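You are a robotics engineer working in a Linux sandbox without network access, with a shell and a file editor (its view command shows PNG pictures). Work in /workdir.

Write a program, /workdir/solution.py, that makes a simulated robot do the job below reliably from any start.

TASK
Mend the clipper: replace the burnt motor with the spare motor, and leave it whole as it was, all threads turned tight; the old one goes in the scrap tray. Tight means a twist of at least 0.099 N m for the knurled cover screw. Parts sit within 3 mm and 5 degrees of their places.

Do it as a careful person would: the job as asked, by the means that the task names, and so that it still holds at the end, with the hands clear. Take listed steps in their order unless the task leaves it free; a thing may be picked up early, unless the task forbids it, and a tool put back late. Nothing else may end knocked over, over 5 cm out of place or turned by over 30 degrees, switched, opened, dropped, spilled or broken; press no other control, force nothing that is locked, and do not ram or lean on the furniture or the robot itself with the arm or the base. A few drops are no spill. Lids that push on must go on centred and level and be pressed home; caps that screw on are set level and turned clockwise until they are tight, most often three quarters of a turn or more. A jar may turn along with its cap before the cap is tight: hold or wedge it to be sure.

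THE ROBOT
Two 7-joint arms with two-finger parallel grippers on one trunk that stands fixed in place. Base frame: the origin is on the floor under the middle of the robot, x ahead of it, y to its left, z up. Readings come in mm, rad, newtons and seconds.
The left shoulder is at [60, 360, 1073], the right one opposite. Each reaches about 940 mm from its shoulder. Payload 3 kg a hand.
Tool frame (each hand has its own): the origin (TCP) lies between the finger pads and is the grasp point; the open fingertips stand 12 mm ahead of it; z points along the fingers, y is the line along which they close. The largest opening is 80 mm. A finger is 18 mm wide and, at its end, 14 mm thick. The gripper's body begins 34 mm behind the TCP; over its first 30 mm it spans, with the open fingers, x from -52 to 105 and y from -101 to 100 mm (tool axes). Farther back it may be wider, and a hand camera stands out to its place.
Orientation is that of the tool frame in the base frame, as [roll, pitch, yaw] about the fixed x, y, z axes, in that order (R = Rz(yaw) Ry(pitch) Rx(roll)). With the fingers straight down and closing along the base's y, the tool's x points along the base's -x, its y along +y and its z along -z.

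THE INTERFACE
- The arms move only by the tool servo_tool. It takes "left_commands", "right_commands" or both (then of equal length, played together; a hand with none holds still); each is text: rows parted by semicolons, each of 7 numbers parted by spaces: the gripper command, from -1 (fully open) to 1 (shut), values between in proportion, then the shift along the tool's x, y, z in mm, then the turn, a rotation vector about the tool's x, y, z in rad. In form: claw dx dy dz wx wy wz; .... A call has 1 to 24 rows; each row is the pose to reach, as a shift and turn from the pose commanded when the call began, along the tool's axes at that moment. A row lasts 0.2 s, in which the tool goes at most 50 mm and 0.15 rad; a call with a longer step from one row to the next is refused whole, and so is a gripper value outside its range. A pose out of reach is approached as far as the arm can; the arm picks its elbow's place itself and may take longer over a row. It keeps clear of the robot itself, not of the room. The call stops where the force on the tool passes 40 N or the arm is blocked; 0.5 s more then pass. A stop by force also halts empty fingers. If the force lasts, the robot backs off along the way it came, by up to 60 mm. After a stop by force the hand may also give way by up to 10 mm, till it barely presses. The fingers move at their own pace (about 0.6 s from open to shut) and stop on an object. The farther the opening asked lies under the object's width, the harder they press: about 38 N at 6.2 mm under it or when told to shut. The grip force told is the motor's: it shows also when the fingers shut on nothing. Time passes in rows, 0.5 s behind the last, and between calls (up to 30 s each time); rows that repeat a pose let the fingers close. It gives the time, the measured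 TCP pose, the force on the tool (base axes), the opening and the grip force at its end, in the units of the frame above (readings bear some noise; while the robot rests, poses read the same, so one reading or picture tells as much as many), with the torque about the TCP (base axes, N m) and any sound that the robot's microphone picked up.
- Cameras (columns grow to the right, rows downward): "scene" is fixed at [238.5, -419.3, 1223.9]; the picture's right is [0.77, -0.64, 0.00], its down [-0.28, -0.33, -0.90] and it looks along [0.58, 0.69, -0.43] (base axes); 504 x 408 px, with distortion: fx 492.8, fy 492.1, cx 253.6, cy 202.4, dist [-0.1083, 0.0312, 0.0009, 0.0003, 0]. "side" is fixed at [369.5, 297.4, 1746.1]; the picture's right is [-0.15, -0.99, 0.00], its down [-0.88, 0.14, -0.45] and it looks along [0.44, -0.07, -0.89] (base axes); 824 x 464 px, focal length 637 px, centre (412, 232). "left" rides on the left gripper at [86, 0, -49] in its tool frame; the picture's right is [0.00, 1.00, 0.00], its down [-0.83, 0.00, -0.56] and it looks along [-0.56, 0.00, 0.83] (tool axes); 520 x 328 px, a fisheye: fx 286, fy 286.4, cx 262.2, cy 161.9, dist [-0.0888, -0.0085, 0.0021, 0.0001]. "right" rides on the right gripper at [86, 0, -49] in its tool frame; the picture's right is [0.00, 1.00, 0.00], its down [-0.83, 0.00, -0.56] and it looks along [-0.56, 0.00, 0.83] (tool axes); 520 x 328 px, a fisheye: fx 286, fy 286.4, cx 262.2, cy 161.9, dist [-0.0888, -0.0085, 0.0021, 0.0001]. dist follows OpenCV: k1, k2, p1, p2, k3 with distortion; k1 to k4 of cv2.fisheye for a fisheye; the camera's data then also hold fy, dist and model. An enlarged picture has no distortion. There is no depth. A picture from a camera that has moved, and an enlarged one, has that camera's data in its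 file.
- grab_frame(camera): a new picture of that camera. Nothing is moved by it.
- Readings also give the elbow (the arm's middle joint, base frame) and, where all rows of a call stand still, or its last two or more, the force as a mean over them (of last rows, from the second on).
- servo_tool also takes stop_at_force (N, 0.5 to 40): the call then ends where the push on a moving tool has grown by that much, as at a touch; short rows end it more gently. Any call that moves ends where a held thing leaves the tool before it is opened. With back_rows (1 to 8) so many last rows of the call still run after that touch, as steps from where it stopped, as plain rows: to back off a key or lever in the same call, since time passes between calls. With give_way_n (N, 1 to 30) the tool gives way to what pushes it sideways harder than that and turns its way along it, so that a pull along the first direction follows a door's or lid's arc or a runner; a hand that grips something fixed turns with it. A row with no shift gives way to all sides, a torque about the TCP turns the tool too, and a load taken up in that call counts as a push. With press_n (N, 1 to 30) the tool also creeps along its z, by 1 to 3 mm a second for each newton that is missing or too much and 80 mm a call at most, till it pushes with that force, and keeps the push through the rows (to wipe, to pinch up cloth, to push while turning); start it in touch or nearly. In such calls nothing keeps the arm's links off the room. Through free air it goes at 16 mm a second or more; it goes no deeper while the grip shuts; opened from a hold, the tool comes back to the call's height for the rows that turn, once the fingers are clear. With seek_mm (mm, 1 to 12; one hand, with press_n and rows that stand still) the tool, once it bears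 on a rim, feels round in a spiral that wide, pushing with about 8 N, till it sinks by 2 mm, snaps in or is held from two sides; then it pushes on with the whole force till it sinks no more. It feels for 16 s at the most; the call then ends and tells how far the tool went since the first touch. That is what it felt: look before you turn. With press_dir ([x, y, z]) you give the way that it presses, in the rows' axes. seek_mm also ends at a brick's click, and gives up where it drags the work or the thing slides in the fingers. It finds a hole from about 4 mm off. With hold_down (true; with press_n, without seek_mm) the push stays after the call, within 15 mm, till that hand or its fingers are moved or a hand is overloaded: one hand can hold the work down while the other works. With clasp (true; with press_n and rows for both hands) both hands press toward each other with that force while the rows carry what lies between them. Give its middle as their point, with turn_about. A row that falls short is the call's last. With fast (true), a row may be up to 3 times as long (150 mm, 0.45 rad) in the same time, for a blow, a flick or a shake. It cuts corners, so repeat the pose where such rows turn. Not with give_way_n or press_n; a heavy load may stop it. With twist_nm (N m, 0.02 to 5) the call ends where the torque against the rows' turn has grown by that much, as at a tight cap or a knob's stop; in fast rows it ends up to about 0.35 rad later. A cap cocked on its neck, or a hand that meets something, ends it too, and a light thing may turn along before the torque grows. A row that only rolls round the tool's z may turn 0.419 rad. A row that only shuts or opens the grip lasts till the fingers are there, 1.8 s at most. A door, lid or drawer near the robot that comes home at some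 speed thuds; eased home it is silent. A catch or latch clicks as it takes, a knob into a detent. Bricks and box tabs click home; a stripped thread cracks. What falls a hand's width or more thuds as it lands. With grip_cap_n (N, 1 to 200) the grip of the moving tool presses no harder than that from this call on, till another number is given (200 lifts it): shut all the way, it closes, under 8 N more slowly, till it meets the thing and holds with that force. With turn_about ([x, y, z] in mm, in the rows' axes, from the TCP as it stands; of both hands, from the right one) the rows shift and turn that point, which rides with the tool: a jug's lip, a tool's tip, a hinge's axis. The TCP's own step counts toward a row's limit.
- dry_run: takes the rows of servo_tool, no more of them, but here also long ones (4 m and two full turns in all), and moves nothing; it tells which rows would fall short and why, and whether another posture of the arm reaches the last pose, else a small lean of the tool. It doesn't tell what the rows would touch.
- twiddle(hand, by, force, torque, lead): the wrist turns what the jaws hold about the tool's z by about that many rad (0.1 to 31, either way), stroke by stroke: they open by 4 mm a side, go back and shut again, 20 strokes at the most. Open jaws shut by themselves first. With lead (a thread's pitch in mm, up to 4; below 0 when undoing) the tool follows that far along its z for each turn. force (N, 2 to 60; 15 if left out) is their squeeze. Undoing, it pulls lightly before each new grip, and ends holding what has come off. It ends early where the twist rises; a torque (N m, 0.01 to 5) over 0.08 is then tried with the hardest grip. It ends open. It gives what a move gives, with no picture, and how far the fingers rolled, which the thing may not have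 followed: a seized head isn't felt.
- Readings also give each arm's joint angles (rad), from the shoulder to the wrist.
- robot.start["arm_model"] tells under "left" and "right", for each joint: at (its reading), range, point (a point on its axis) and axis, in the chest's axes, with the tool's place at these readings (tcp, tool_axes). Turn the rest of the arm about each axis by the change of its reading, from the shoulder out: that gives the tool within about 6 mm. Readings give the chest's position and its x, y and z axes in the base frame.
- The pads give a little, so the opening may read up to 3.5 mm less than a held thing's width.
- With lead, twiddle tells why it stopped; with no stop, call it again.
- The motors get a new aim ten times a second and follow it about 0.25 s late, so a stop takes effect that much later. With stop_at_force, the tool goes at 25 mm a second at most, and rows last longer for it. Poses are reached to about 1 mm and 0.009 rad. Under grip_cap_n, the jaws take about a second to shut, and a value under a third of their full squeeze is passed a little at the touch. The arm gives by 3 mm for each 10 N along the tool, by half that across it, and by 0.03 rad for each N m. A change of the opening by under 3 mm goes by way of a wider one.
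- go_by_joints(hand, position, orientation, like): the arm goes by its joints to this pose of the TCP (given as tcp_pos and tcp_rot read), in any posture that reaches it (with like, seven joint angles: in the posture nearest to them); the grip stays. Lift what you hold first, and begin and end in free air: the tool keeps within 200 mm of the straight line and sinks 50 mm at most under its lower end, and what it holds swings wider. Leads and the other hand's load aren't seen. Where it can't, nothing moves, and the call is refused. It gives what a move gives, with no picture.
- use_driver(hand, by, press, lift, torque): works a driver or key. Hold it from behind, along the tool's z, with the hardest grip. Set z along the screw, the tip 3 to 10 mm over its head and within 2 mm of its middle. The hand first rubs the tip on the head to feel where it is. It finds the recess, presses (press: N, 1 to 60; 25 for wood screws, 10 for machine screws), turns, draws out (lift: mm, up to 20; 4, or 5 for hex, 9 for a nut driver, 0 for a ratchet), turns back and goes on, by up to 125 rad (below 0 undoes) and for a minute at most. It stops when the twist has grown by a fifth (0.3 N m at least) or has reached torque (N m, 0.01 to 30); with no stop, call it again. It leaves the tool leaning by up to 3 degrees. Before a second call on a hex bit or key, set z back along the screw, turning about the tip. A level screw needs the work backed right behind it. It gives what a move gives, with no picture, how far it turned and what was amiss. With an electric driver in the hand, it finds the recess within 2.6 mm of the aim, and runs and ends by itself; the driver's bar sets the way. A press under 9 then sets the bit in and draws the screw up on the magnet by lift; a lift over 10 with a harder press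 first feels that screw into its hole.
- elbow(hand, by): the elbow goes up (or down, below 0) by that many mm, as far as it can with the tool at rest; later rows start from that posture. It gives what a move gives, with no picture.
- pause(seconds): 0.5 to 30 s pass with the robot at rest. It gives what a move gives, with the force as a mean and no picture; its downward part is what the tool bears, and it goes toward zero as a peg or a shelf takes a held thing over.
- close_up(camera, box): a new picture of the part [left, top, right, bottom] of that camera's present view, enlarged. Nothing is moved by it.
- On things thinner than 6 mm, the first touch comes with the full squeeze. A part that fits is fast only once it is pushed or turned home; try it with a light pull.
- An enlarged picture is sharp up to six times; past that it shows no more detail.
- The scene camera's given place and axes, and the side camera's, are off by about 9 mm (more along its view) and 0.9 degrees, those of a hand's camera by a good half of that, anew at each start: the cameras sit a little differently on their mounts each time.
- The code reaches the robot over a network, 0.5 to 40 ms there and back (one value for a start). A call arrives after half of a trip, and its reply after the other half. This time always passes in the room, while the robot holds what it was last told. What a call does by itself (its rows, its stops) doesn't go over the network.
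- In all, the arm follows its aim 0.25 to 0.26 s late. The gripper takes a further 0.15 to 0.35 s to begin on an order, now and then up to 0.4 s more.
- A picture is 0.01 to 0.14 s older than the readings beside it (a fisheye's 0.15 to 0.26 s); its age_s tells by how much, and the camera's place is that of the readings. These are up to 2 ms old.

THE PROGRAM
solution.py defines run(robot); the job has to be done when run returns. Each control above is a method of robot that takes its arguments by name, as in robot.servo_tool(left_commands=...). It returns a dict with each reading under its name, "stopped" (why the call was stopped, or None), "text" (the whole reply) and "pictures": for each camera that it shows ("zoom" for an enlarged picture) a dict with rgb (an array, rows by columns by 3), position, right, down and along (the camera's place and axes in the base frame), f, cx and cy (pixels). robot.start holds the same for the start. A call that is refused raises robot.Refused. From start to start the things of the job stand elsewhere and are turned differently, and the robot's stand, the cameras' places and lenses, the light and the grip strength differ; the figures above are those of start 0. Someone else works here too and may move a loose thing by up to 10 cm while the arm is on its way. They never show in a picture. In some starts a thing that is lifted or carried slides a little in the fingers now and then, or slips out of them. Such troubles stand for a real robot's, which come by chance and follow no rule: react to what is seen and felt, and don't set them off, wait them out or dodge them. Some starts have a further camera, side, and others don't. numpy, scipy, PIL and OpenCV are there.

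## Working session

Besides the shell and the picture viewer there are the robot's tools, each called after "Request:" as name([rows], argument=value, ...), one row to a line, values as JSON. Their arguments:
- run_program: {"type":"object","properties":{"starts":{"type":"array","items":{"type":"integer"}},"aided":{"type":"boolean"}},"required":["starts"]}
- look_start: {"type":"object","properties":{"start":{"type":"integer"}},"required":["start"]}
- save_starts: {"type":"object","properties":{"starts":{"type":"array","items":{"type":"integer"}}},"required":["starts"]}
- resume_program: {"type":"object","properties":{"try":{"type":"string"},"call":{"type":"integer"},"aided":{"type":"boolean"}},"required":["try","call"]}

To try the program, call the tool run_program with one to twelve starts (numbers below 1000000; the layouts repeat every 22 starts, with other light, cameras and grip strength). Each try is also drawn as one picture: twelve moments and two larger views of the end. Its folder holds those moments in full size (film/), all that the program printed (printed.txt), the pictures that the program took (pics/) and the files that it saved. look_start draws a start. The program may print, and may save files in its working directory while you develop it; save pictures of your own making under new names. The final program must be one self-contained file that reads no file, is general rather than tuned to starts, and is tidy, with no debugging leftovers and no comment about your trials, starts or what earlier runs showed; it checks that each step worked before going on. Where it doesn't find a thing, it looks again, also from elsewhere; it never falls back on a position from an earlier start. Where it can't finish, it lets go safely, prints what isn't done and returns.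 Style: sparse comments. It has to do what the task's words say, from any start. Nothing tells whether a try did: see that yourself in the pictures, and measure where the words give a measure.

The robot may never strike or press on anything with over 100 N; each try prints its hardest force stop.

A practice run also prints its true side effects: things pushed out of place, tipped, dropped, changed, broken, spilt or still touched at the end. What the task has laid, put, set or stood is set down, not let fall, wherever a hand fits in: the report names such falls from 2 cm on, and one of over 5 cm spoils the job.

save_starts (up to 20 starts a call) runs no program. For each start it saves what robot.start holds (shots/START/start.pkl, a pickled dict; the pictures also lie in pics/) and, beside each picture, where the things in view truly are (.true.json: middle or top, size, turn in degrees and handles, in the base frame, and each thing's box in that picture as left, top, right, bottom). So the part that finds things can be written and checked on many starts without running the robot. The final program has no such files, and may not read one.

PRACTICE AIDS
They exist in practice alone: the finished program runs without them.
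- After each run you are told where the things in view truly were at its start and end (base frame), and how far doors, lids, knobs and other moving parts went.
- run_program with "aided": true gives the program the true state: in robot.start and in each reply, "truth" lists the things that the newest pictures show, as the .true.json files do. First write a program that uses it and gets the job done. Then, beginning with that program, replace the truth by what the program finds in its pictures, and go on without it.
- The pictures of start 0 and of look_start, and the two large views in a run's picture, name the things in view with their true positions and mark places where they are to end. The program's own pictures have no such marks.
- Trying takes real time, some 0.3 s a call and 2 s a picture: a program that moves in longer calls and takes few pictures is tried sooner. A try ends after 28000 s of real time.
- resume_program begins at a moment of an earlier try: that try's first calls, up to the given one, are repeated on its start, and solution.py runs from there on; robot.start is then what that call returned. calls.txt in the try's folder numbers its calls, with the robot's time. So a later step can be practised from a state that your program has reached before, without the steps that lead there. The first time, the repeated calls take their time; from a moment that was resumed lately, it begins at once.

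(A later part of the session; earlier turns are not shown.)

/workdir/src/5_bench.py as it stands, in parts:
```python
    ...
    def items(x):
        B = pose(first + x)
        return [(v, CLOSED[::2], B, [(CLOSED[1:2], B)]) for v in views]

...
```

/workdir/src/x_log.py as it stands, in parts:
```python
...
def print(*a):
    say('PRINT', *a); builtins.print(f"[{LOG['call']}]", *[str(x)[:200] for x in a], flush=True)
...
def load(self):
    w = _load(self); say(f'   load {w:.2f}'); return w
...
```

Request:
run_program(starts=[88,90,91,92,94,96,97,100,101,103,104,105], aided=true)

```text
start 88: the program ran to its end; ended at 1358 s after 680 calls; force stops 0; side effects: none; picture: runs/034_start88/film.png
truly, at the start (base frame, mm): spare motor middle [762.0, -89.0, 752.0], turned 56.0 degrees; clipper cover middle [790.0, 220.0, 778.0], turned -90.0 degrees; knurled cover screw middle [790.0, 234.0, 790.0], turned -90.0 degrees; scrap tray top [876.0, 8.0, 746.0], turned 38.0 degrees; hair clipper body middle [790.0, 205.0, 768.0], turned -90.0 degrees
truly, at the end (base frame, mm): spare motor middle [790.0, 196.0, 764.0], turned -89.0 degrees; clipper cover middle [790.0, 221.0, 778.0], turned -90.0 degrees; knurled cover screw middle [790.0, 234.0, 790.0], turned 76.0 degrees; burnt motor middle [876.0, 8.0, 756.0], turned -37.0 degrees; scrap tray top [876.0, 8.0, 746.0], turned 38.0 degrees
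[135] screw: it slipped from the fingers
[158] screw: it has to be taken again
[184] screw: it has to be taken again
[302] burnt motor: it slipped from the fingers
[413] yoke: it slipped from the fingers
[436] yoke: it has to be taken again
[585] screw: it slipped from the fingers
[680] The clipper is mended.

start 90: the program ran to its end; ended at 1428 s after 613 calls; force stops 0; side effects: none; picture: runs/034_start90/film.png
truly, at the start (base frame, mm): spare motor middle [754.0, -106.0, 752.0], turned 39.0 degrees; clipper cover middle [690.0, 120.0, 778.0], turned -90.0 degrees; knurled cover screw middle [690.0, 134.0, 790.0], turned -90.0 degrees; scrap tray top [637.0, -168.0, 746.0], turned 33.0 degrees; scrap tray middle [637.0, -168.0, 753.0], turned 33.0 degrees; hair clipper body middle [690.0, 105.0, 768.0], turned -90.0 degrees; leaflet middle [821.0, 452.0, 875.0], turned -91.0 degrees
truly, at the end (base frame, mm): spare motor middle [691.0, 95.0, 764.0], turned -91.0 degrees; clipper cover middle [690.0, 120.0, 778.0], turned -90.0 degrees; knurled cover screw middle [749.0, 238.0, 750.0], turned 116.0 degrees; burnt motor middle [638.0, -168.0, 756.0], turned -86.0 degrees; scrap tray top [637.0, -168.0, 746.0], turned 33.0 degrees; leaflet middle [821.0, 452.0, 875.0], turned -91.0 degrees; scrap tray middle [637.0, -168.0, 753.0], turned 33.0 degrees
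[162] screw: it slipped from the fingers
[259] yoke: it slipped from the fingers
[612] screw: it slipped from the fingers
[612] set the screw in: no way to carry the screw was found
[613] Not done: set the screw in; tighten the screw; see that the burnt motor is in the scrap tray

start 91: the program ran to its end; ended at 464 s after 240 calls; force stops 0; side effects: none; picture: runs/034_start91/film.png
truly, at the start (base frame, mm): spare motor middle [770.0, -101.0, 752.0], turned 162.0 degrees; clipper cover middle [740.0, 70.0, 778.0], turned -90.0 degrees; knurled cover screw middle [740.0, 84.0, 790.0], turned -90.0 degrees; scrap tray top [787.0, -212.0, 746.0], turned -173.0 degrees; hair clipper body middle [740.0, 55.0, 768.0], turned -90.0 degrees; leaflet middle [884.0, 420.0, 875.0], turned -88.0 degrees; scrap tray middle [787.0, -212.0, 753.0], turned -173.0 degrees
truly, at the end (base frame, mm): spare motor middle [770.0, -101.0, 752.0], turned 162.0 degrees; clipper cover middle [740.0, 70.0, 778.0], turned -90.0 degrees; knurled cover screw middle [751.0, 201.0, 750.0], turned 150.0 degrees; scrap tray top [787.0, -212.0, 746.0], turned -173.0 degrees
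[129] screw: it slipped from the fingers
[151] screw: it has to be taken again
[175] screw: it has to be taken again
[196] screw: it has to be taken again
[207] screw: the hand does not get to its place
[208] screw: the hand does not get to its place
[209] screw: the hand does not get to its place
[210] screw: the hand does not get to its place
[211] screw: the hand does not get to its place
[212] screw: the hand does not get to its place
[213] screw: the hand does not get to its place
[214] screw: the hand does not get to its place
[215] screw: the hand does not get to its place
[216] screw: the hand does not get to its place
[217] screw: the hand does not get to its place
[218] screw: the hand does not get to its place
[219] screw: the hand does not get to its place
[220] screw: the hand does not get to its place
[221] screw: the hand does not get to its place
[222] screw: the hand does not get to its place
[223] screw: the hand does not get to its place
[224] screw: the hand does not get to its place
[225] screw: the hand does not get to its place
[226] screw: the hand does not get to its place
[227] screw: the hand does not get to its place
[227] put the screw in its stand: the screw could not be put in its place
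[240] Not done: put the screw in its stand; take off the cover; look into the clipper; take out the clamp; take out the yoke; put the burnt motor in the scrap tray; fit the spare motor, the yoke and the cla

start 92: the program ran to its end; ended at 722 s after 403 calls; force stops 0; side effects: none; picture: runs/034_start92/film.png
truly, at the start (base frame, mm): spare motor middle [782.0, 45.0, 752.0], turned 5.0 degrees; clipper cover middle [690.0, 120.0, 778.0], turned -90.0 degrees; knurled cover screw middle [690.0, 134.0, 790.0], turned -90.0 degrees; scrap tray top [644.0, -102.0, 746.0], turned -26.0 degrees; leaflet middle [839.0, 401.0, 875.0], turned -89.0 degrees; scrap tray middle [644.0, -102.0, 753.0], turned -26.0 degrees; hair clipper body middle [690.0, 105.0, 768.0], turned -90.0 degrees
truly, at the end (base frame, mm): spare motor middle [690.0, 96.0, 764.0], turned -89.0 degrees; drive yoke middle [691.0, 73.0, 766.0], turned -90.0 degrees; clipper cover middle [591.0, 310.0, 757.0], turned -91.0 degrees; motor clamp middle [749.0, 171.0, 749.0], turned -101.0 degrees; knurled cover screw middle [700.0, 279.0, 758.0], turned -32.0 degrees; burnt motor middle [644.0, -102.0, 756.0], turned -86.0 degrees; scrap tray top [644.0, -102.0, 746.0], turned -26.0 degrees; leaflet middle [839.0, 402.0, 875.0], turned -89.0 degrees
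[141] screw: it slipped from the fingers
[166] screw: it has to be taken again
[193] screw: it has to be taken again
[402] clamp: it slipped from the fingers
[402] fit the spare motor, the yoke and the clamp: no way to carry the clamp was found
[403] Not done: fit the spare motor, the yoke and the clamp; put on the cover; set the screw in; tighten the screw; see that the burnt motor is in the scrap tray

start 94: the program ran to its end; ended at 1310 s after 652 calls; force stops 0; side effects: none; picture: runs/034_start94/film.png
truly, at the start (base frame, mm): spare motor middle [836.0, -51.0, 752.0], turned -61.0 degrees; clipper cover middle [790.0, 170.0, 778.0], turned -90.0 degrees; knurled cover screw middle [790.0, 184.0, 790.0], turned -90.0 degrees; scrap tray top [750.0, -175.0, 746.0], turned -90.0 degrees; scrap tray middle [750.0, -175.0, 753.0], turned -90.0 degrees; hair clipper body middle [790.0, 155.0, 768.0], turned -90.0 degrees; leaflet middle [942.0, 461.0, 875.0], turned -89.0 degrees
truly, at the end (base frame, mm): spare motor middle [789.0, 147.0, 764.0], turned -90.0 degrees; clipper cover middle [790.0, 170.0, 778.0], turned -90.0 degrees; knurled cover screw middle [790.0, 184.0, 790.0], turned 117.0 degrees; burnt motor middle [750.0, -176.0, 756.0], turned -105.0 degrees; scrap tray top [750.0, -175.0, 746.0], turned -90.0 degrees
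[134] screw: it slipped from the fingers
[146] screw: the hand does not get to its place
[147] screw: the hand does not get to its place
[148] screw: the hand does not get to its place
[219] clamp: it slipped from the fingers
[244] clamp: it has to be taken again
[551] screw: it slipped from the fingers
[652] The clipper is mended.

start 96: the program ran to its end; ended at 402 s after 173 calls; force stops 0; side effects: none; picture: runs/034_start96/film.png
truly, at the start (base frame, mm): spare motor middle [847.0, -69.0, 752.0], turned -131.0 degrees; clipper cover middle [790.0, 120.0, 778.0], turned -90.0 degrees; knurled cover screw middle [790.0, 134.0, 790.0], turned -90.0 degrees; scrap tray top [707.0, -67.0, 746.0], turned -85.0 degrees; scrap tray middle [707.0, -67.0, 753.0], turned -85.0 degrees; hair clipper body middle [790.0, 105.0, 768.0], turned -90.0 degrees
truly, at the end (base frame, mm): spare motor middle [847.0, -69.0, 752.0], turned -131.0 degrees; clipper cover middle [789.0, 119.0, 778.0], turned -90.0 degrees; knurled cover screw middle [834.0, 210.0, 754.0], turned 76.0 degrees; scrap tray top [707.0, -67.0, 746.0], turned -85.0 degrees
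[172] screw: it slipped from the fingers
[172] put the screw in its stand: no way to carry the screw was found
[173] Not done: put the screw in its stand; take off the cover; look into the clipper; take out the clamp; take out the yoke; put the burnt motor in the scrap tray; fit the spare motor, the yoke and the cla

start 97: the program ran to its end; ended at 724 s after 317 calls; force stops 0; side effects: none; picture: runs/034_start97/film.png
truly, at the start (base frame, mm): spare motor middle [661.0, 41.0, 752.0], turned -111.0 degrees; clipper cover middle [790.0, 120.0, 778.0], turned -90.0 degrees; knurled cover screw middle [790.0, 134.0, 790.0], turned -90.0 degrees; scrap tray top [750.0, -225.0, 746.0], turned -90.0 degrees; scrap tray middle [750.0, -225.0, 753.0], turned -90.0 degrees
truly, at the end (base frame, mm): spare motor middle [661.0, 41.0, 752.0], turned -111.0 degrees; clipper cover middle [790.0, 120.0, 778.0], turned -90.0 degrees; knurled cover screw middle [813.0, 253.0, 750.0], turned -68.0 degrees; scrap tray top [750.0, -225.0, 746.0], turned -90.0 degrees
[223] screw: it slipped from the fingers
[248] screw: it has to be taken again
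[274] screw: it has to be taken again
[284] screw: the hand does not get to its place
[285] screw: the hand does not get to its place
[286] screw: the hand does not get to its place
[287] screw: the hand does not get to its place
[288] screw: the hand does not get to its place
[289] screw: the hand does not get to its place
[290] screw: the hand does not get to its place
[291] screw: the hand does not get to its place
[292] screw: the hand does not get to its place
[293] screw: the hand does not get to its place
[294] screw: the hand does not get to its place
[295] screw: the hand does not get to its place
[296] screw: the hand does not get to its place
[297] screw: the hand does not get to its place
[298] screw: the hand does not get to its place
[299] screw: the hand does not get to its place
[300] screw: the hand does not get to its place
[301] screw: the hand does not get to its place
[302] screw: the hand does not get to its place
[303] screw: the hand does not get to its place
[304] screw: the hand does not get to its place
[305] screw: the hand does not get to its place
[305] put the screw in its stand: the screw could not be put in its place
[317] Not done: put the screw in its stand; take off the cover; look into the clipper; take out the clamp; take out the yoke; put the burnt motor in the scrap tray; fit the spare motor, the yoke and the cla

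start 100: the program ran to its end; ended at 1142 s after 575 calls; force stops 0; side effects: none; picture: runs/034_start100/film.png
truly, at the start (base frame, mm): spare motor middle [801.0, -19.0, 752.0], turned -58.0 degrees; clipper cover middle [790.0, 220.0, 778.0], turned -90.0 degrees; knurled cover screw middle [790.0, 234.0, 790.0], turned -90.0 degrees; scrap tray top [702.0, -9.0, 746.0], turned 95.0 degrees; scrap tray middle [702.0, -9.0, 753.0], turned 95.0 degrees; hair clipper body middle [790.0, 205.0, 768.0], turned -90.0 degrees
truly, at the end (base frame, mm): spare motor middle [791.0, 194.0, 764.0], turned -90.0 degrees; clipper cover middle [791.0, 218.0, 778.0], turned -90.0 degrees; knurled cover screw middle [790.0, 232.0, 790.0], turned 128.0 degrees; burnt motor middle [703.0, -8.0, 756.0], turned -69.0 degrees; scrap tray top [702.0, -9.0, 746.0], turned 95.0 degrees
[134] screw: it slipped from the fingers
[255] yoke: it slipped from the fingers
[282] yoke: it has to be taken again
[305] yoke: it has to be taken again
[466] screw: it slipped from the fingers
[490] screw: it has to be taken again
[575] The clipper is mended.

start 101: the program ran to its end; ended at 325 s after 159 calls; force stops 0; side effects: none; picture: runs/034_start101/film.png
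truly, at the start (base frame, mm): spare motor middle [731.0, -176.0, 752.0], turned 165.0 degrees; clipper cover middle [690.0, 70.0, 778.0], turned -90.0 degrees; knurled cover screw middle [690.0, 84.0, 790.0], turned -90.0 degrees; scrap tray top [650.0, -275.0, 746.0], turned -90.0 degrees; leaflet middle [823.0, 393.0, 875.0], turned -91.0 degrees; hair clipper body middle [690.0, 55.0, 768.0], turned -90.0 degrees; scrap tray middle [650.0, -275.0, 753.0], turned -90.0 degrees
truly, at the end (base frame, mm): spare motor middle [731.0, -176.0, 752.0], turned 165.0 degrees; clipper cover middle [690.0, 69.0, 778.0], turned -90.0 degrees; knurled cover screw middle [740.0, 176.0, 748.0], turned -126.0 degrees; scrap tray top [650.0, -275.0, 746.0], turned -90.0 degrees; scrap tray middle [650.0, -275.0, 753.0], turned -90.0 degrees; leaflet middle [823.0, 393.0, 875.0], turned -91.0 degrees
[158] screw: it slipped from the fingers
[158] put the screw in its stand: no way to carry the screw was found
[159] Not done: put the screw in its stand; take off the cover; look into the clipper; take out the clamp; take out the yoke; put the burnt motor in the scrap tray; fit the spare motor, the yoke and the cla

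start 103: the program ran to its end; ended at 609 s after 233 calls; force stops 0; side effects: none; picture: runs/034_start103/film.png
truly, at the start (base frame, mm): spare motor middle [830.0, 25.0, 752.0], turned -84.0 degrees; clipper cover middle [740.0, 120.0, 778.0], turned -90.0 degrees; knurled cover screw middle [740.0, 134.0, 790.0], turned -90.0 degrees; scrap tray top [743.0, -120.0, 746.0], turned -117.0 degrees; scrap tray middle [743.0, -120.0, 753.0], turned -117.0 degrees; leaflet middle [889.0, 420.0, 875.0], turned -90.0 degrees; hair clipper body middle [740.0, 105.0, 768.0], turned -90.0 degrees
truly, at the end (base frame, mm): spare motor middle [830.0, 25.0, 752.0], turned -84.0 degrees; clipper cover middle [741.0, 120.0, 778.0], turned -90.0 degrees; knurled cover screw middle [746.0, 217.0, 760.0], turned 79.0 degrees; scrap tray top [743.0, -120.0, 746.0], turned -117.0 degrees
[232] screw: it slipped from the fingers
[232] put the screw in its stand: no way to carry the screw was found
[233] Not done: put the screw in its stand; take off the cover; look into the clipper; take out the clamp; take out the yoke; put the burnt motor in the scrap tray; fit the spare motor, the yoke and the cla

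start 104: the program ran to its end; ended at 356 s after 203 calls; force stops 0; side effects: none; picture: runs/034_start104/film.png
truly, at the start (base frame, mm): spare motor middle [693.0, 62.0, 752.0], turned -6.0 degrees; clipper cover middle [590.0, 120.0, 778.0], turned -90.0 degrees; knurled cover screw middle [590.0, 134.0, 790.0], turned -90.0 degrees; scrap tray top [550.0, -225.0, 746.0], turned -90.0 degrees; scrap tray middle [550.0, -225.0, 753.0], turned -90.0 degrees; leaflet middle [739.0, 420.0, 875.0], turned -90.0 degrees; hair clipper body middle [590.0, 105.0, 768.0], turned -90.0 degrees
truly, at the end (base frame, mm): spare motor middle [693.0, 62.0, 752.0], turned -6.0 degrees; clipper cover middle [589.0, 118.0, 778.0], turned -90.0 degrees; knurled cover screw middle [619.0, 299.0, 748.0], turned -30.0 degrees; scrap tray top [550.0, -225.0, 746.0], turned -90.0 degrees; leaflet middle [739.0, 420.0, 875.0], turned -90.0 degrees; scrap tray middle [550.0, -225.0, 753.0], turned -90.0 degrees; insulating tape middle [770.0, -420.0, 749.0], turned -90.0 degrees
[140] screw: it slipped from the fingers
[150] screw: the hand does not get to its place
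[152] screw: the hand does not get to its place
[153] screw: the hand does not get to its place
[155] screw: the hand does not get to its place
[156] screw: the hand does not get to its place
[157] screw: the hand does not get to its place
[158] screw: the hand does not get to its place
[159] screw: the hand does not get to its place
[160] screw: the hand does not get to its place
[161] screw: the hand does not get to its place
[162] screw: the hand does not get to its place
[163] screw: the hand does not get to its place
[164] screw: the hand does not get to its place
[165] screw: the hand does not get to its place
[166] screw: the hand does not get to its place
[167] screw: the hand does not get to its place
[168] screw: the hand does not get to its place
[169] screw: the hand does not get to its place
[170] screw: the hand does not get to its place
[171] screw: the hand does not get to its place
[172] screw: the hand does not get to its place
[173] screw: the hand does not get to its place
[174] screw: the hand does not get to its place
[175] screw: the hand does not get to its place
[175] put the screw in its stand: the screw could not be put in its place
[203] Not done: put the screw in its stand; take off the cover; look into the clipper; take out the clamp; take out the yoke; put the burnt motor in the scrap tray; fit the spare motor, the yoke and the cla

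start 105: the program ran to its end; ended at 1142 s after 579 calls; force stops 0; side effects: none; picture: runs/034_start105/film.png
truly, at the start (base frame, mm): spare motor middle [730.0, 33.0, 752.0], turned 174.0 degrees; clipper cover middle [840.0, 220.0, 778.0], turned -90.0 degrees; knurled cover screw middle [840.0, 234.0, 790.0], turned -90.0 degrees; scrap tray top [854.0, -3.0, 746.0], turned -162.0 degrees; scrap tray middle [854.0, -3.0, 753.0], turned -162.0 degrees
truly, at the end (base frame, mm): spare motor middle [840.0, 195.0, 764.0], turned -90.0 degrees; clipper cover middle [840.0, 218.0, 778.0], turned -90.0 degrees; knurled cover screw middle [840.0, 233.0, 790.0], turned 19.0 degrees; burnt motor middle [838.0, -6.0, 756.0], turned -27.0 degrees; scrap tray top [854.0, -3.0, 746.0], turned -162.0 degrees
[164] screw: it slipped from the fingers
[331] spare motor: it was not where it had been
[406] clamp: it slipped from the fingers
[476] screw: it slipped from the fingers
[490] screw: the fingers met something on their way down
[579] The clipper is mended.
```

```bash
cd /workdir; for s in 91 97 104 94; do echo == $s; ./lg 034 $s | grep -v "label\|spots\| see " | grep -B7 -A3 -m1 "does not get to its place" | cut -c1-260; done
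```

```text
== 91
[196 391] PRINT screw: it has to be taken again
[196 391] plan screw 92: left grasp [-10.39 0. 21.8] lean 60 yaw -179 goal [749.7 229.68 748.06] 1 spare 178 hand 6
[196 391] plan screw 171: left grasp [-6. 0. 15.8] lean 0 yaw -0 goal [645.7 -5.03 749.91] 180 spare 115 hand 35
[196 391] pick left screw
[204 410] holds w 13.9 grip 41.8 at [623.4 -5.7 760.4]
[205 411] put screw stand tcp [739.36 229.53 769.83]
[207 418] ? left hand out of reach, approached as far as the arm can: row 7 (row 7: joint 6 at its end (1 is at the shoulder); short by 9.0 mm and 0.105 rad)
[207 418] PRINT screw: the hand does not get to its place
[207 418] plan screw 28: left grasp [-10.35 0. 21.78] lean 60 yaw -194 goal [749.7 229.68 748.06] -14 spare 172 hand 6
[207 418] put screw stand tcp [739.67 232.21 769.83]
[208 419] ? left hand out of reach, approached as far as the arm can: row 3 (row 3: joint 6 at its end (1 is at the shoulder); short by 7.0 mm and 0.087 rad)
== 97
[274 651] PRINT screw: it has to be taken again
[274 651] plan screw 93: left grasp [-10.39 0. 21.8] lean 60 yaw -182 goal [799.99 280.02 748.13] -2 spare 135 hand 6
[274 651] plan screw 173: left grasp [-6. 0. 15.8] lean 0 yaw 0 goal [705.7 -34.99 749.98] -180 spare 49 hand 28
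[274 651] pick left screw
[281 669] holds w 14.7 grip 38.0 at [684. -35.6 760.4]
[282 670] put screw stand tcp [789.59 280.35 769.94]
[284 677] ? left hand out of reach, approached as far as the arm can: row 7 (row 7: joint 6 at its end (1 is at the shoulder); short by 5.0 mm and 0.035 rad)
[284 677] PRINT screw: the hand does not get to its place
[284 677] plan screw 28: left grasp [-10.4 0. 21.81] lean 60 yaw -197 goal [799.99 280.02 748.13] -17 spare 139 hand 6
[284 677] put screw stand tcp [790.03 283.03 769.94]
[285 678] ? left hand out of reach, approached as far as the arm can: row 3 (row 3: joint 6 at its end (1 is at the shoulder); short by 7.0 mm and 0.07 rad)
== 104
[140 267] plan screw 90: left grasp [-10.39 0. 21.8] lean 60 yaw -180 goal [600.01 279.62 748.02] 0 spare 311 hand 6
[140 267] plan screw 169: left grasp [-6. 0. 15.8] lean 0 yaw -0 goal [495.7 -5.01 749.87] -0 spare 233 hand 35
[140 267] pick left screw
[147 286] holds w 14.4 grip 46.3 at [584.7 333.3 760.1]
[148 287] put screw stand tcp [589.72 279.56 769.76]
[149 291] ? left hand out of reach, approached as far as the arm can: row 13 (row 13: joint 6 at its end (1 is at the shoulder); short by 3.0 mm and 0.122 rad)
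[150 292] ? left hand out of reach, approached as far as the arm can: row 1 (row 1: joint 6 at its end (1 is at the shoulder); short by 2.0 mm and 0.087 rad)
[150 292] PRINT screw: the hand does not get to its place
[150 292] plan screw 28: left grasp [-10.29 0. 21.74] lean 60 yaw -195 goal [600.01 279.62 748.02] -15 spare 307 hand 6
[150 292] put screw stand tcp [590.06 282.23 769.76]
[151 293] ? left hand out of reach, approached as far as the arm can: row 3 (row 3: joint 6 at its end (1 is at the shoulder); short by 1.0 mm and 0.087 rad)
== 94
[134 266] PRINT screw: it slipped from the fingers
[134 266] plan screw 92: left grasp [-10.39 0. 21.8] lean 60 yaw -179 goal [800.16 329.81 748.07] 1 spare 137 hand 6
[134 266] plan screw 170: left grasp [-6. 0. 15.8] lean 0 yaw -0 goal [705.7 -5.05 749.92] 180 spare 65 hand 26
[134 266] pick left screw
[143 288] holds w 14.4 grip 37.7 at [718.8 448.3 761.]
[144 289] put screw stand tcp [789.08 329.63 770.26]
[146 296] ? left hand out of reach, approached as far as the arm can: row 7 (row 7: joint 6 at its end (1 is at the shoulder); short by 4.0 mm and 0.122 rad)
[146 296] PRINT screw: the hand does not get to its place
[146 296] plan screw 27: left grasp [-11.08 0. 22.2] lean 60 yaw -194 goal [800.16 329.81 748.07] -14 spare 144 hand 6
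[146 296] put screw stand tcp [789.41 332.51 770.26]
[147 297] ? left hand out of reach, approached as far as the arm can: row 3 (row 3: joint 6 at its end (1 is at the shoulder); short by 3.0 mm and 0.052 rad)
```

```bash
cd /workdir; grep -h "DROP\|FOUND" runs/034_start*/log.txt | sed 's/  */ /g; s/\[ /[/g' | cut -c1-150 | paste - - | sed 's/\[[0-9]* [0-9]*\] //g'; python3 - <<'E'
import pickle, numpy as np
np.set_printoptions(precision=3, suppress=True, linewidth=150)
s = pickle.load(open('/workdir/shots/0/start.pkl','rb'))
m = s['arm_model']; print(type(m), m.keys()); L = m['left']; print(L if not isinstance(L, dict) else {k: v for k, v in L.items()})
E
```

```text
DROP screw [-140.44 8.57 44.49]	FOUND [-140.29 9.52 10.2 ] [799.03 345.1 752.21] -0 0 true [799.0, 345.0, 752.0] 101.0 tilt 0
DROP yoke [-10.74 -3.53 63.2 ]	FOUND [-10.78 -2.65 42.51] [787.69 216.12 784.52] -80 87 true [786.0, 216.0, 786.0] -80.0 tilt 3
DROP screw [-116.16 6.64 54.4 ]	FOUND [-173.95 -33.25 7.85] [756.7 376.96 749.86] -117 90 true [756.0, 377.0, 750.0] -27.0 tilt 90
DROP screw [-160.53 10.52 40.52]	FOUND [-121.46 48.88 6.72] [739.54 176.17 748.9 ] -173 59 true [740.0, 176.0, 748.0] -126.0 tilt 59
DROP screw [-111.77 5.04 63.43]	FOUND [-111.93 5.7 18.93] [746.13 216.6 761. ] 67 1 true [746.0, 217.0, 760.0] 79.0 tilt 0
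DROP screw [-103.11 5.27 64.78]	FOUND [-223.75 4.23 7.85] [594.36 328.32 749.87] 154 90 true [595.0, 329.0, 750.0] 64.0 tilt 90
DROP screw [-33.63 0.41 65.14]	FOUND [-32.72 -0.22 58.7 ] [839.8 237.37 800.66] 3 0 true [840.0, 237.0, 800.0] 129.0 tilt 0
DROP clamp [-61.83 -82.09 35.8 ]	FOUND [-61.51 -82.35 15.85] [757.92 265.01 757.81] -91 0 true [758.0, 265.0, 758.0] -91.0 tilt 0
DROP screw [-137.94 6.32 37.46]	FOUND [-137.44 7.5 10.2 ] [848.07 340.17 752.16] -0 0 true [848.0, 341.0, 752.0] 146.0 tilt 0
DROP screw [-96.06 4.96 64.19]	FOUND [-141. -18.37 10.2 ] [772.24 345.84 752.21] 43 180 true [772.0, 346.0, 752.0] 148.0 tilt 180
DROP yoke [-65.9 -4.14 64.7 ]	FOUND [-2.86 -86.84 6. ] [702.62 208.22 748.01] -61 90 true [703.0, 209.0, 748.0] -153.0 tilt 90
DROP screw [-49.21 -1. 67. ]	FOUND [-49.61 -1.44 58.58] [788.6 254.82 800.59] 59 1 true [789.0, 255.0, 800.0] 95.0 tilt 0
DROP screw [-34.23 -0.74 65.39]	FOUND [-35.22 -0.85 58.27] [689.55 140.18 800.28] 119 0 true [689.0, 140.0, 800.0] 127.0 tilt 0
DROP yoke [-334.59 -86.75 37.1 ]	FOUND [-334.27 -87.16 12. ] [603.93 439.56 754.01] -94 0 true [604.0, 439.0, 754.0] -94.0 tilt 0
DROP screw [-76.13 1.98 81.27]	FOUND [274.9 -60.5 16.29] [627.98 -170.28 758.31] 72 112 true [749.0, 238.0, 750.0] 116.0 tilt 90
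DROP screw [-97.03 4.87 65.24]	FOUND [-154.19 2.47 10.2 ] [742.62 208.78 752.26] 105 180 true [743.0, 209.0, 752.0] -137.0 tilt 180
DROP screw [-175.06 11.1 37.04]	FOUND [-182.45 39.29 10.2 ] [729.26 287.33 752.46] -142 180 true [729.0, 288.0, 752.0] 100.0 tilt 180
DROP clamp [0.91 -1. 47. ]	FOUND [-65.49 59.29 6.6 ] [749.77 170.74 748.86] -115 90 true [749.0, 171.0, 749.0] -101.0 tilt 90
DROP screw [-94.02 3.7 61.74]	FOUND [-296.98 -61.83 7.85] [729.51 452.11 749.92] -161 90 true [729.0, 452.0, 750.0] 110.0 tilt 90
DROP clamp [-35.81 -40.99 48.2 ]	FOUND [-32.26 -152.54 17.3 ] [637.25 186.99 759.37] -87 90 true [637.0, 187.0, 759.0] -88.0 tilt 90
DROP screw [-91.15 3.85 65.2 ]	FOUND [-92.27 3.84 58.66] [794.3 246.1 800.72] 0 0 true [794.0, 246.0, 800.0] 137.0 tilt 0
DROP screw [-77.8 3.92 65.72]	FOUND [-104.58 41.91 10.2 ] [831.31 209.67 752.08] -132 180 true [834.0, 210.0, 754.0] 76.0 tilt 138
DROP screw [-146.07 8.91 43.67]	FOUND [-187.52 -52.96 10.2 ] [736.89 292.58 752.33] -155 180 true [737.0, 292.0, 752.0] 47.0 tilt 180
<class 'dict'> dict_keys(['left', 'right'])
{'at': [0.06144, -0.28187, 0.10193, 2.40262, 0.03316, 1.0198, 0.14172], 'range': [[-2.86234, 2.86234], [-1.72788, 1.72788], [-2.86234, 2.86234], [0.10472, 3.03687], [-2.86234, 2.86234], [-0.57596, 3.12414], [-3.64774, 2.07694]], 'point': [[60.0, 360.0, 0.0], [60.0, 360.0, 0.0], [-27.7, 365.4, 303.5], [50.4, 352.2, 326.4], [416.7, 297.1, 195.5], [416.7, 297.1, 195.5], [503.8, 284.7, 88.5]], 'axis': [[0.0, 0.0, -1.0], [0.0613, 0.9981, 0.0], [0.2776, -0.0171, -0.9605], [0.1585, 0.987, 0.0283], [-0.8434, 0.1204, 0.5237], [0.1414, 0.99, 0.0], [0.0001, 0.0, 1.0]], 'slides': [False, False, False, False, False, False, False], 'tcp': [503.8, 284.7, -11.5], 'tool_axes': [[-1.0, 0.0002, 0.0001], [0.0002, 1.0, 0.0], [-0.0001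, 0.0, -1.0]]}
```

```bash
cd /workdir && ls && wc -l src/*.py
```

```text
__pycache__
base.py
build.sh
dev.py
lab.py
lg
mock.py
mont.py
old
pics
py
runs
shots
solution.py
src
start0
v
vis.py
   84 src/1_geo.py
  254 src/2_vis.py
  121 src/3_parts.py
  164 src/4_arm.py
  280 src/5_bench.py
  726 src/6_job.py
   33 src/x_drop.py
   20 src/x_fall.py
   42 src/x_gather.py
   20 src/x_grip.py
   13 src/x_hand.py
  105 src/x_log.py
   30 src/x_move.py
    3 src/x_quick.py
   24 src/x_seek.py
 1919 total
```

```bash
cd /workdir && cat src/1_geo.py src/4_arm.py
```

```text
"""Replaces the burnt motor of a hair clipper. Units: mm, rad, N, N m."""
import functools
import itertools
from dataclasses import dataclass

import cv2
import numpy as np
from scipy.ndimage import uniform_filter
from scipy.optimize import least_squares
from scipy.spatial import ConvexHull
from scipy.spatial.transform import Rotation

X, Y, Z = np.eye(3)
DOWN = np.diag([-1., 1., -1.])
DEG = np.pi / 180
inv, norm = np.linalg.inv, np.linalg.norm


class Setback(Exception):
    """A step did not work and may be tried afresh."""


class Misfit(Setback):
    """A part does not go into its place as it is held."""


class Stuck(Exception):
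    """The job cannot be finished."""


# Poses

def rot(v):
    return Rotation.from_rotvec(v).as_matrix()


def rotvec(R):
    return Rotation.from_matrix(R[:3, :3]).as_rotvec()


def frame(p=(0, 0, 0), R=np.eye(3)):
    T = np.eye(4)
    T[:3, 3], T[:3, :3] = p, R
    return T


def flat(x, y, z, yaw=0.0):
    return frame((x, y, z), rot(Z * yaw))


def moved(T, pts):
    return np.asarray(pts, float) @ T[:3, :3].T + T[:3, 3]


def shifted(T, d):
    return frame(d) @ T


def nudged(T, x, about=(0, 0, 0)):
    """T shifted by x[:3] and turned by x[3:] fiftieths of a rad about one of its own points."""
    c = moved(T, about)
    return frame(c + x[:3], rot(np.asarray(x[3:]) / 50)) @ shifted(T, -c)


def heading(T):
    return np.arctan2(T[1, 0], T[0, 0])


def tilt(T):
    return np.arccos(np.clip(T[2, 2], -1, 1))


def wrap(a):
    return (a + np.pi) % (2 * np.pi) - np.pi


def gap(A, B):
    return norm(A[:3, 3] - B[:3, 3]), norm(rotvec(A[:3, :3].T @ B[:3, :3]))


def grid(*axes):
    return np.array(list(itertools.product(*axes)), float)


# Arms

SHOULDER = {'left': np.array([60., 360., 1073.]), 'right': np.array([60., -360., 1073.])}
WRIST_MIDDLE = {'left': -0.785, 'right': 0.785}
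CAMERA = frame((86, 0, -49), np.array([[0, 1, 0], [-0.8272, 0, -0.5619], [-0.5619, 0, 0.8272]]).T)


def tool(p, yaw, pitch=0.0):
    """Fingers down, the camera behind the heading yaw. A pitch over 0 raises the camera."""
    return frame(p, rot(Z * yaw) @ DOWN @ rot(Y * pitch))


def aimed_at(p, yaw, pitch, distance):
    T = tool((0, 0, 0), yaw, pitch)
    return shifted(T, p - moved(T @ CAMERA, Z * distance))


def finger_solids(opening):
    return [Solid(np.vstack([grid((-10, 10), s * (opening / 2 + np.array([-0.5, 16])), (13, -10)),
                             grid((-12, 12), s * (opening / 2 + np.array([2, 32])), (-45,))]), weight=0)
            for s in (1, -1)]


def finger_points(opening):
    return np.vstack([grid((-9, 0, 9), s * (opening / 2 + np.array(y)), z)
                      for s in (1, -1) for y, z in (((0, 7, 14), (12, 0, -12)), ((10, 26), (-22,)))])


HAND_POINTS = np.vstack([
    grid((-21, 0, 21), np.arange(-100, 101, 10), (-34,)),
    grid((-24, 24), np.arange(-100, 101, 20), (-70, -105)),
    grid((-52, -40, -28), (-20, 0, 20), (-46, -85)),
    grid((-60, 60), (-90, 0, 90), (-125, -200)),
    [(x, y, z) for x, z in ((76, -58), (97, -45), (110, -65), (90, -86)) for y in (-13, 0, 13)]])


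class Arm:
    def __init__(self, robot, side):
        self.robot, self.side = robot, side
        self.reply, self.lens = robot.start, robot.start['pictures'][side]
        self.aim, self.opening = self.pose, 80.0
        self.part = self.grasp = self.grip = None
        self.camera, self.mount, self.mat_hue = inv(self.pose) @ camera_pose(self.lens), np.zeros(6), np.zeros(2)

    def read(self, name):
        return self.reply[f'{self.side}_{name}']

    @property
    def pose(self):
        return frame(self.read('tcp_pos'), Rotation.from_euler('xyz', self.read('tcp_rot')).as_matrix())

    @property
    def width(self):
        return self.read('gripper_width')

    def points(self):
        """The hand and what it holds, in the tool's frame."""
        held = [moved(inv(self.grasp), self.part.skin)] if self.part else []
        return np.vstack([HAND_POINTS, finger_points(self.width), *held])

    def split(self, T):
        """The tool's lean from the vertical, its yaw as the wrist can take it, and the wrist's share of that."""
        axis = np.cross(-Z, T[:3, 2])
        lean = axis * np.arctan2(norm(axis), -T[2, 2]) / max(norm(axis), 1e-9)
        out = T[:3, 3] - 207 * T[:3, 2] - SHOULDER[self.side]
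        middle = np.arctan2(out[1], out[0]) + WRIST_MIDDLE[self.side]
        share = wrap(heading(rot(-lean) @ T[:3, :3] @ DOWN) - middle)
        return lean, middle + share, share

    def spare_reach(self, T):
        out = T[:3, 3] - 207 * T[:3, 2] - SHOULDER[self.side]
        across = out - T[:3, 2] * (out @ T[:3, 2])
        return 714 - norm(out - 88 * across / norm(across))

    def reaches(self, T):
        return self.spare_reach(T) > 0 and abs(self.split(T)[2]) < 2.7

    def line(self, A, B, step, turn=0.14):
        (lean0, yaw0, _), (lean1, yaw1, _) = self.split(A), self.split(B)
        n = int(max(gap(A, B)[0] / step, (abs(yaw1 - yaw0) + norm(lean1 - lean0)) / turn)) + 1
        return [frame(A[:3, 3] + t * (B - A)[:3, 3],
                      rot(lean0 + t * (lean1 - lean0)) @ rot(Z * (yaw0 + t * (yaw1 - yaw0))) @ DOWN)
                for t in np.arange(1, n + 1) / n]

    def path(self, poses, step):
        return [T for A, B in zip(poses, poses[1:]) for T in self.line(A, B, step)]

    def play(self, rows, **options):
        """Plays (opening, pose) rows in one call and tells why it stopped, if it did."""
        text = []
        for opening, T in rows:
            D = inv(self.aim) @ T
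            text.append(' '.join(f'{v:.4f}' for v in (1 - opening / 40, *D[:3, 3], *rotvec(D))))
        self.reply = self.robot.servo_tool(**{f'{self.side}_commands': '; '.join(text)}, **options)
        self.opening, self.aim = rows[-1]
        off, turn = gap(self.aim, self.pose)
        if self.reply['stopped'] or off > 12 or turn > 0.12:
            self.aim = self.pose
        return self.reply['stopped']

    def follow(self, poses, step=45.0, **options):
        while poses:
            rows = self.path([self.aim, *poses], step)
            why = self.play([(self.opening, T) for T in rows[:20]], **options)
            if why:
                return why
            poses = rows[20:]

    def go(self, T, step=30.0, **options):
        return self.follow([T, T], step, **options)

    def lower(self, T, force=3.0, step=2.0):
        """Goes toward T until something is touched."""
        return self.follow([T], step, stop_at_force=force)

    def seek(self):
        """Feels round for the hole under what is held, and sinks into it."""
        self.play([(self.opening, self.aim)] * 2, press_n=6, seek_mm=4, press_dir=[float(v) for v in -self.aim[2, :3]])
        self.aim = self.pose

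    def rise(self, height, step=15.0):
        return self.follow([shifted(self.aim, Z * height)], step)

    def settle(self, T, within=0.6):
        """Corrects the command until the measured pose is T."""
        for _ in range(6):
            now = self.pose
            d, w = (T - now)[:3, 3], rotvec(T[:3, :3] @ now[:3, :3].T)
            if norm(d * [1, 1, 0.5]) < within and norm(w) < 0.018 * within:
                break
            gain = 1 if norm(d) > 1.5 else 0.7
            if self.follow([frame(self.aim[:3, 3] + gain * d, rot(gain * w) @ self.aim[:3, :3])], 10):
                break
        self.aim = self.pose

    def jaws(self, opening):
        self.play([(opening, self.aim)] * 2)

    def rest(self, seconds=0.5):
        self.reply = self.robot.pause(seconds=seconds)

    def load(self):
        self.rest(1.0)
        return -self.read('mean force')[2]

    def photo(self, p=None, half=None):
        """The whole picture, or an enlarged one of half mm around the point p."""
        self.rest()
        pose = self.pose
        eye = pose @ self.camera @ correction(*self.mount)
        if p is None:
            pic = dict(self.robot.grab_frame(camera=self.side)['pictures'][self.side])
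        else:
            size = np.array(self.lens['rgb'].shape[1::-1])
            h = min(half * self.lens['f'] / norm(p - eye[:3, 3]), size.min() / 2 - 1)
            centre = np.clip(project(self.lens, eye, p), h, size - h)
            reply = self.robot.close_up(camera=self.side, box=[float(v) for v in (*(centre - h), *(centre + h))])
            pic = dict(reply['pictures']['zoom'])
        # The camera's place is reckoned from the tool's reading, so that both share their errors.
        pic['position'] = (pose @ self.camera)[:3, 3]
        held = [(self.part.solids, pose @ inv(self.grasp))] if self.part else []
        return View(pic, self.mount, self.mat_hue, [(finger_solids(self.width), pose), *held])
```

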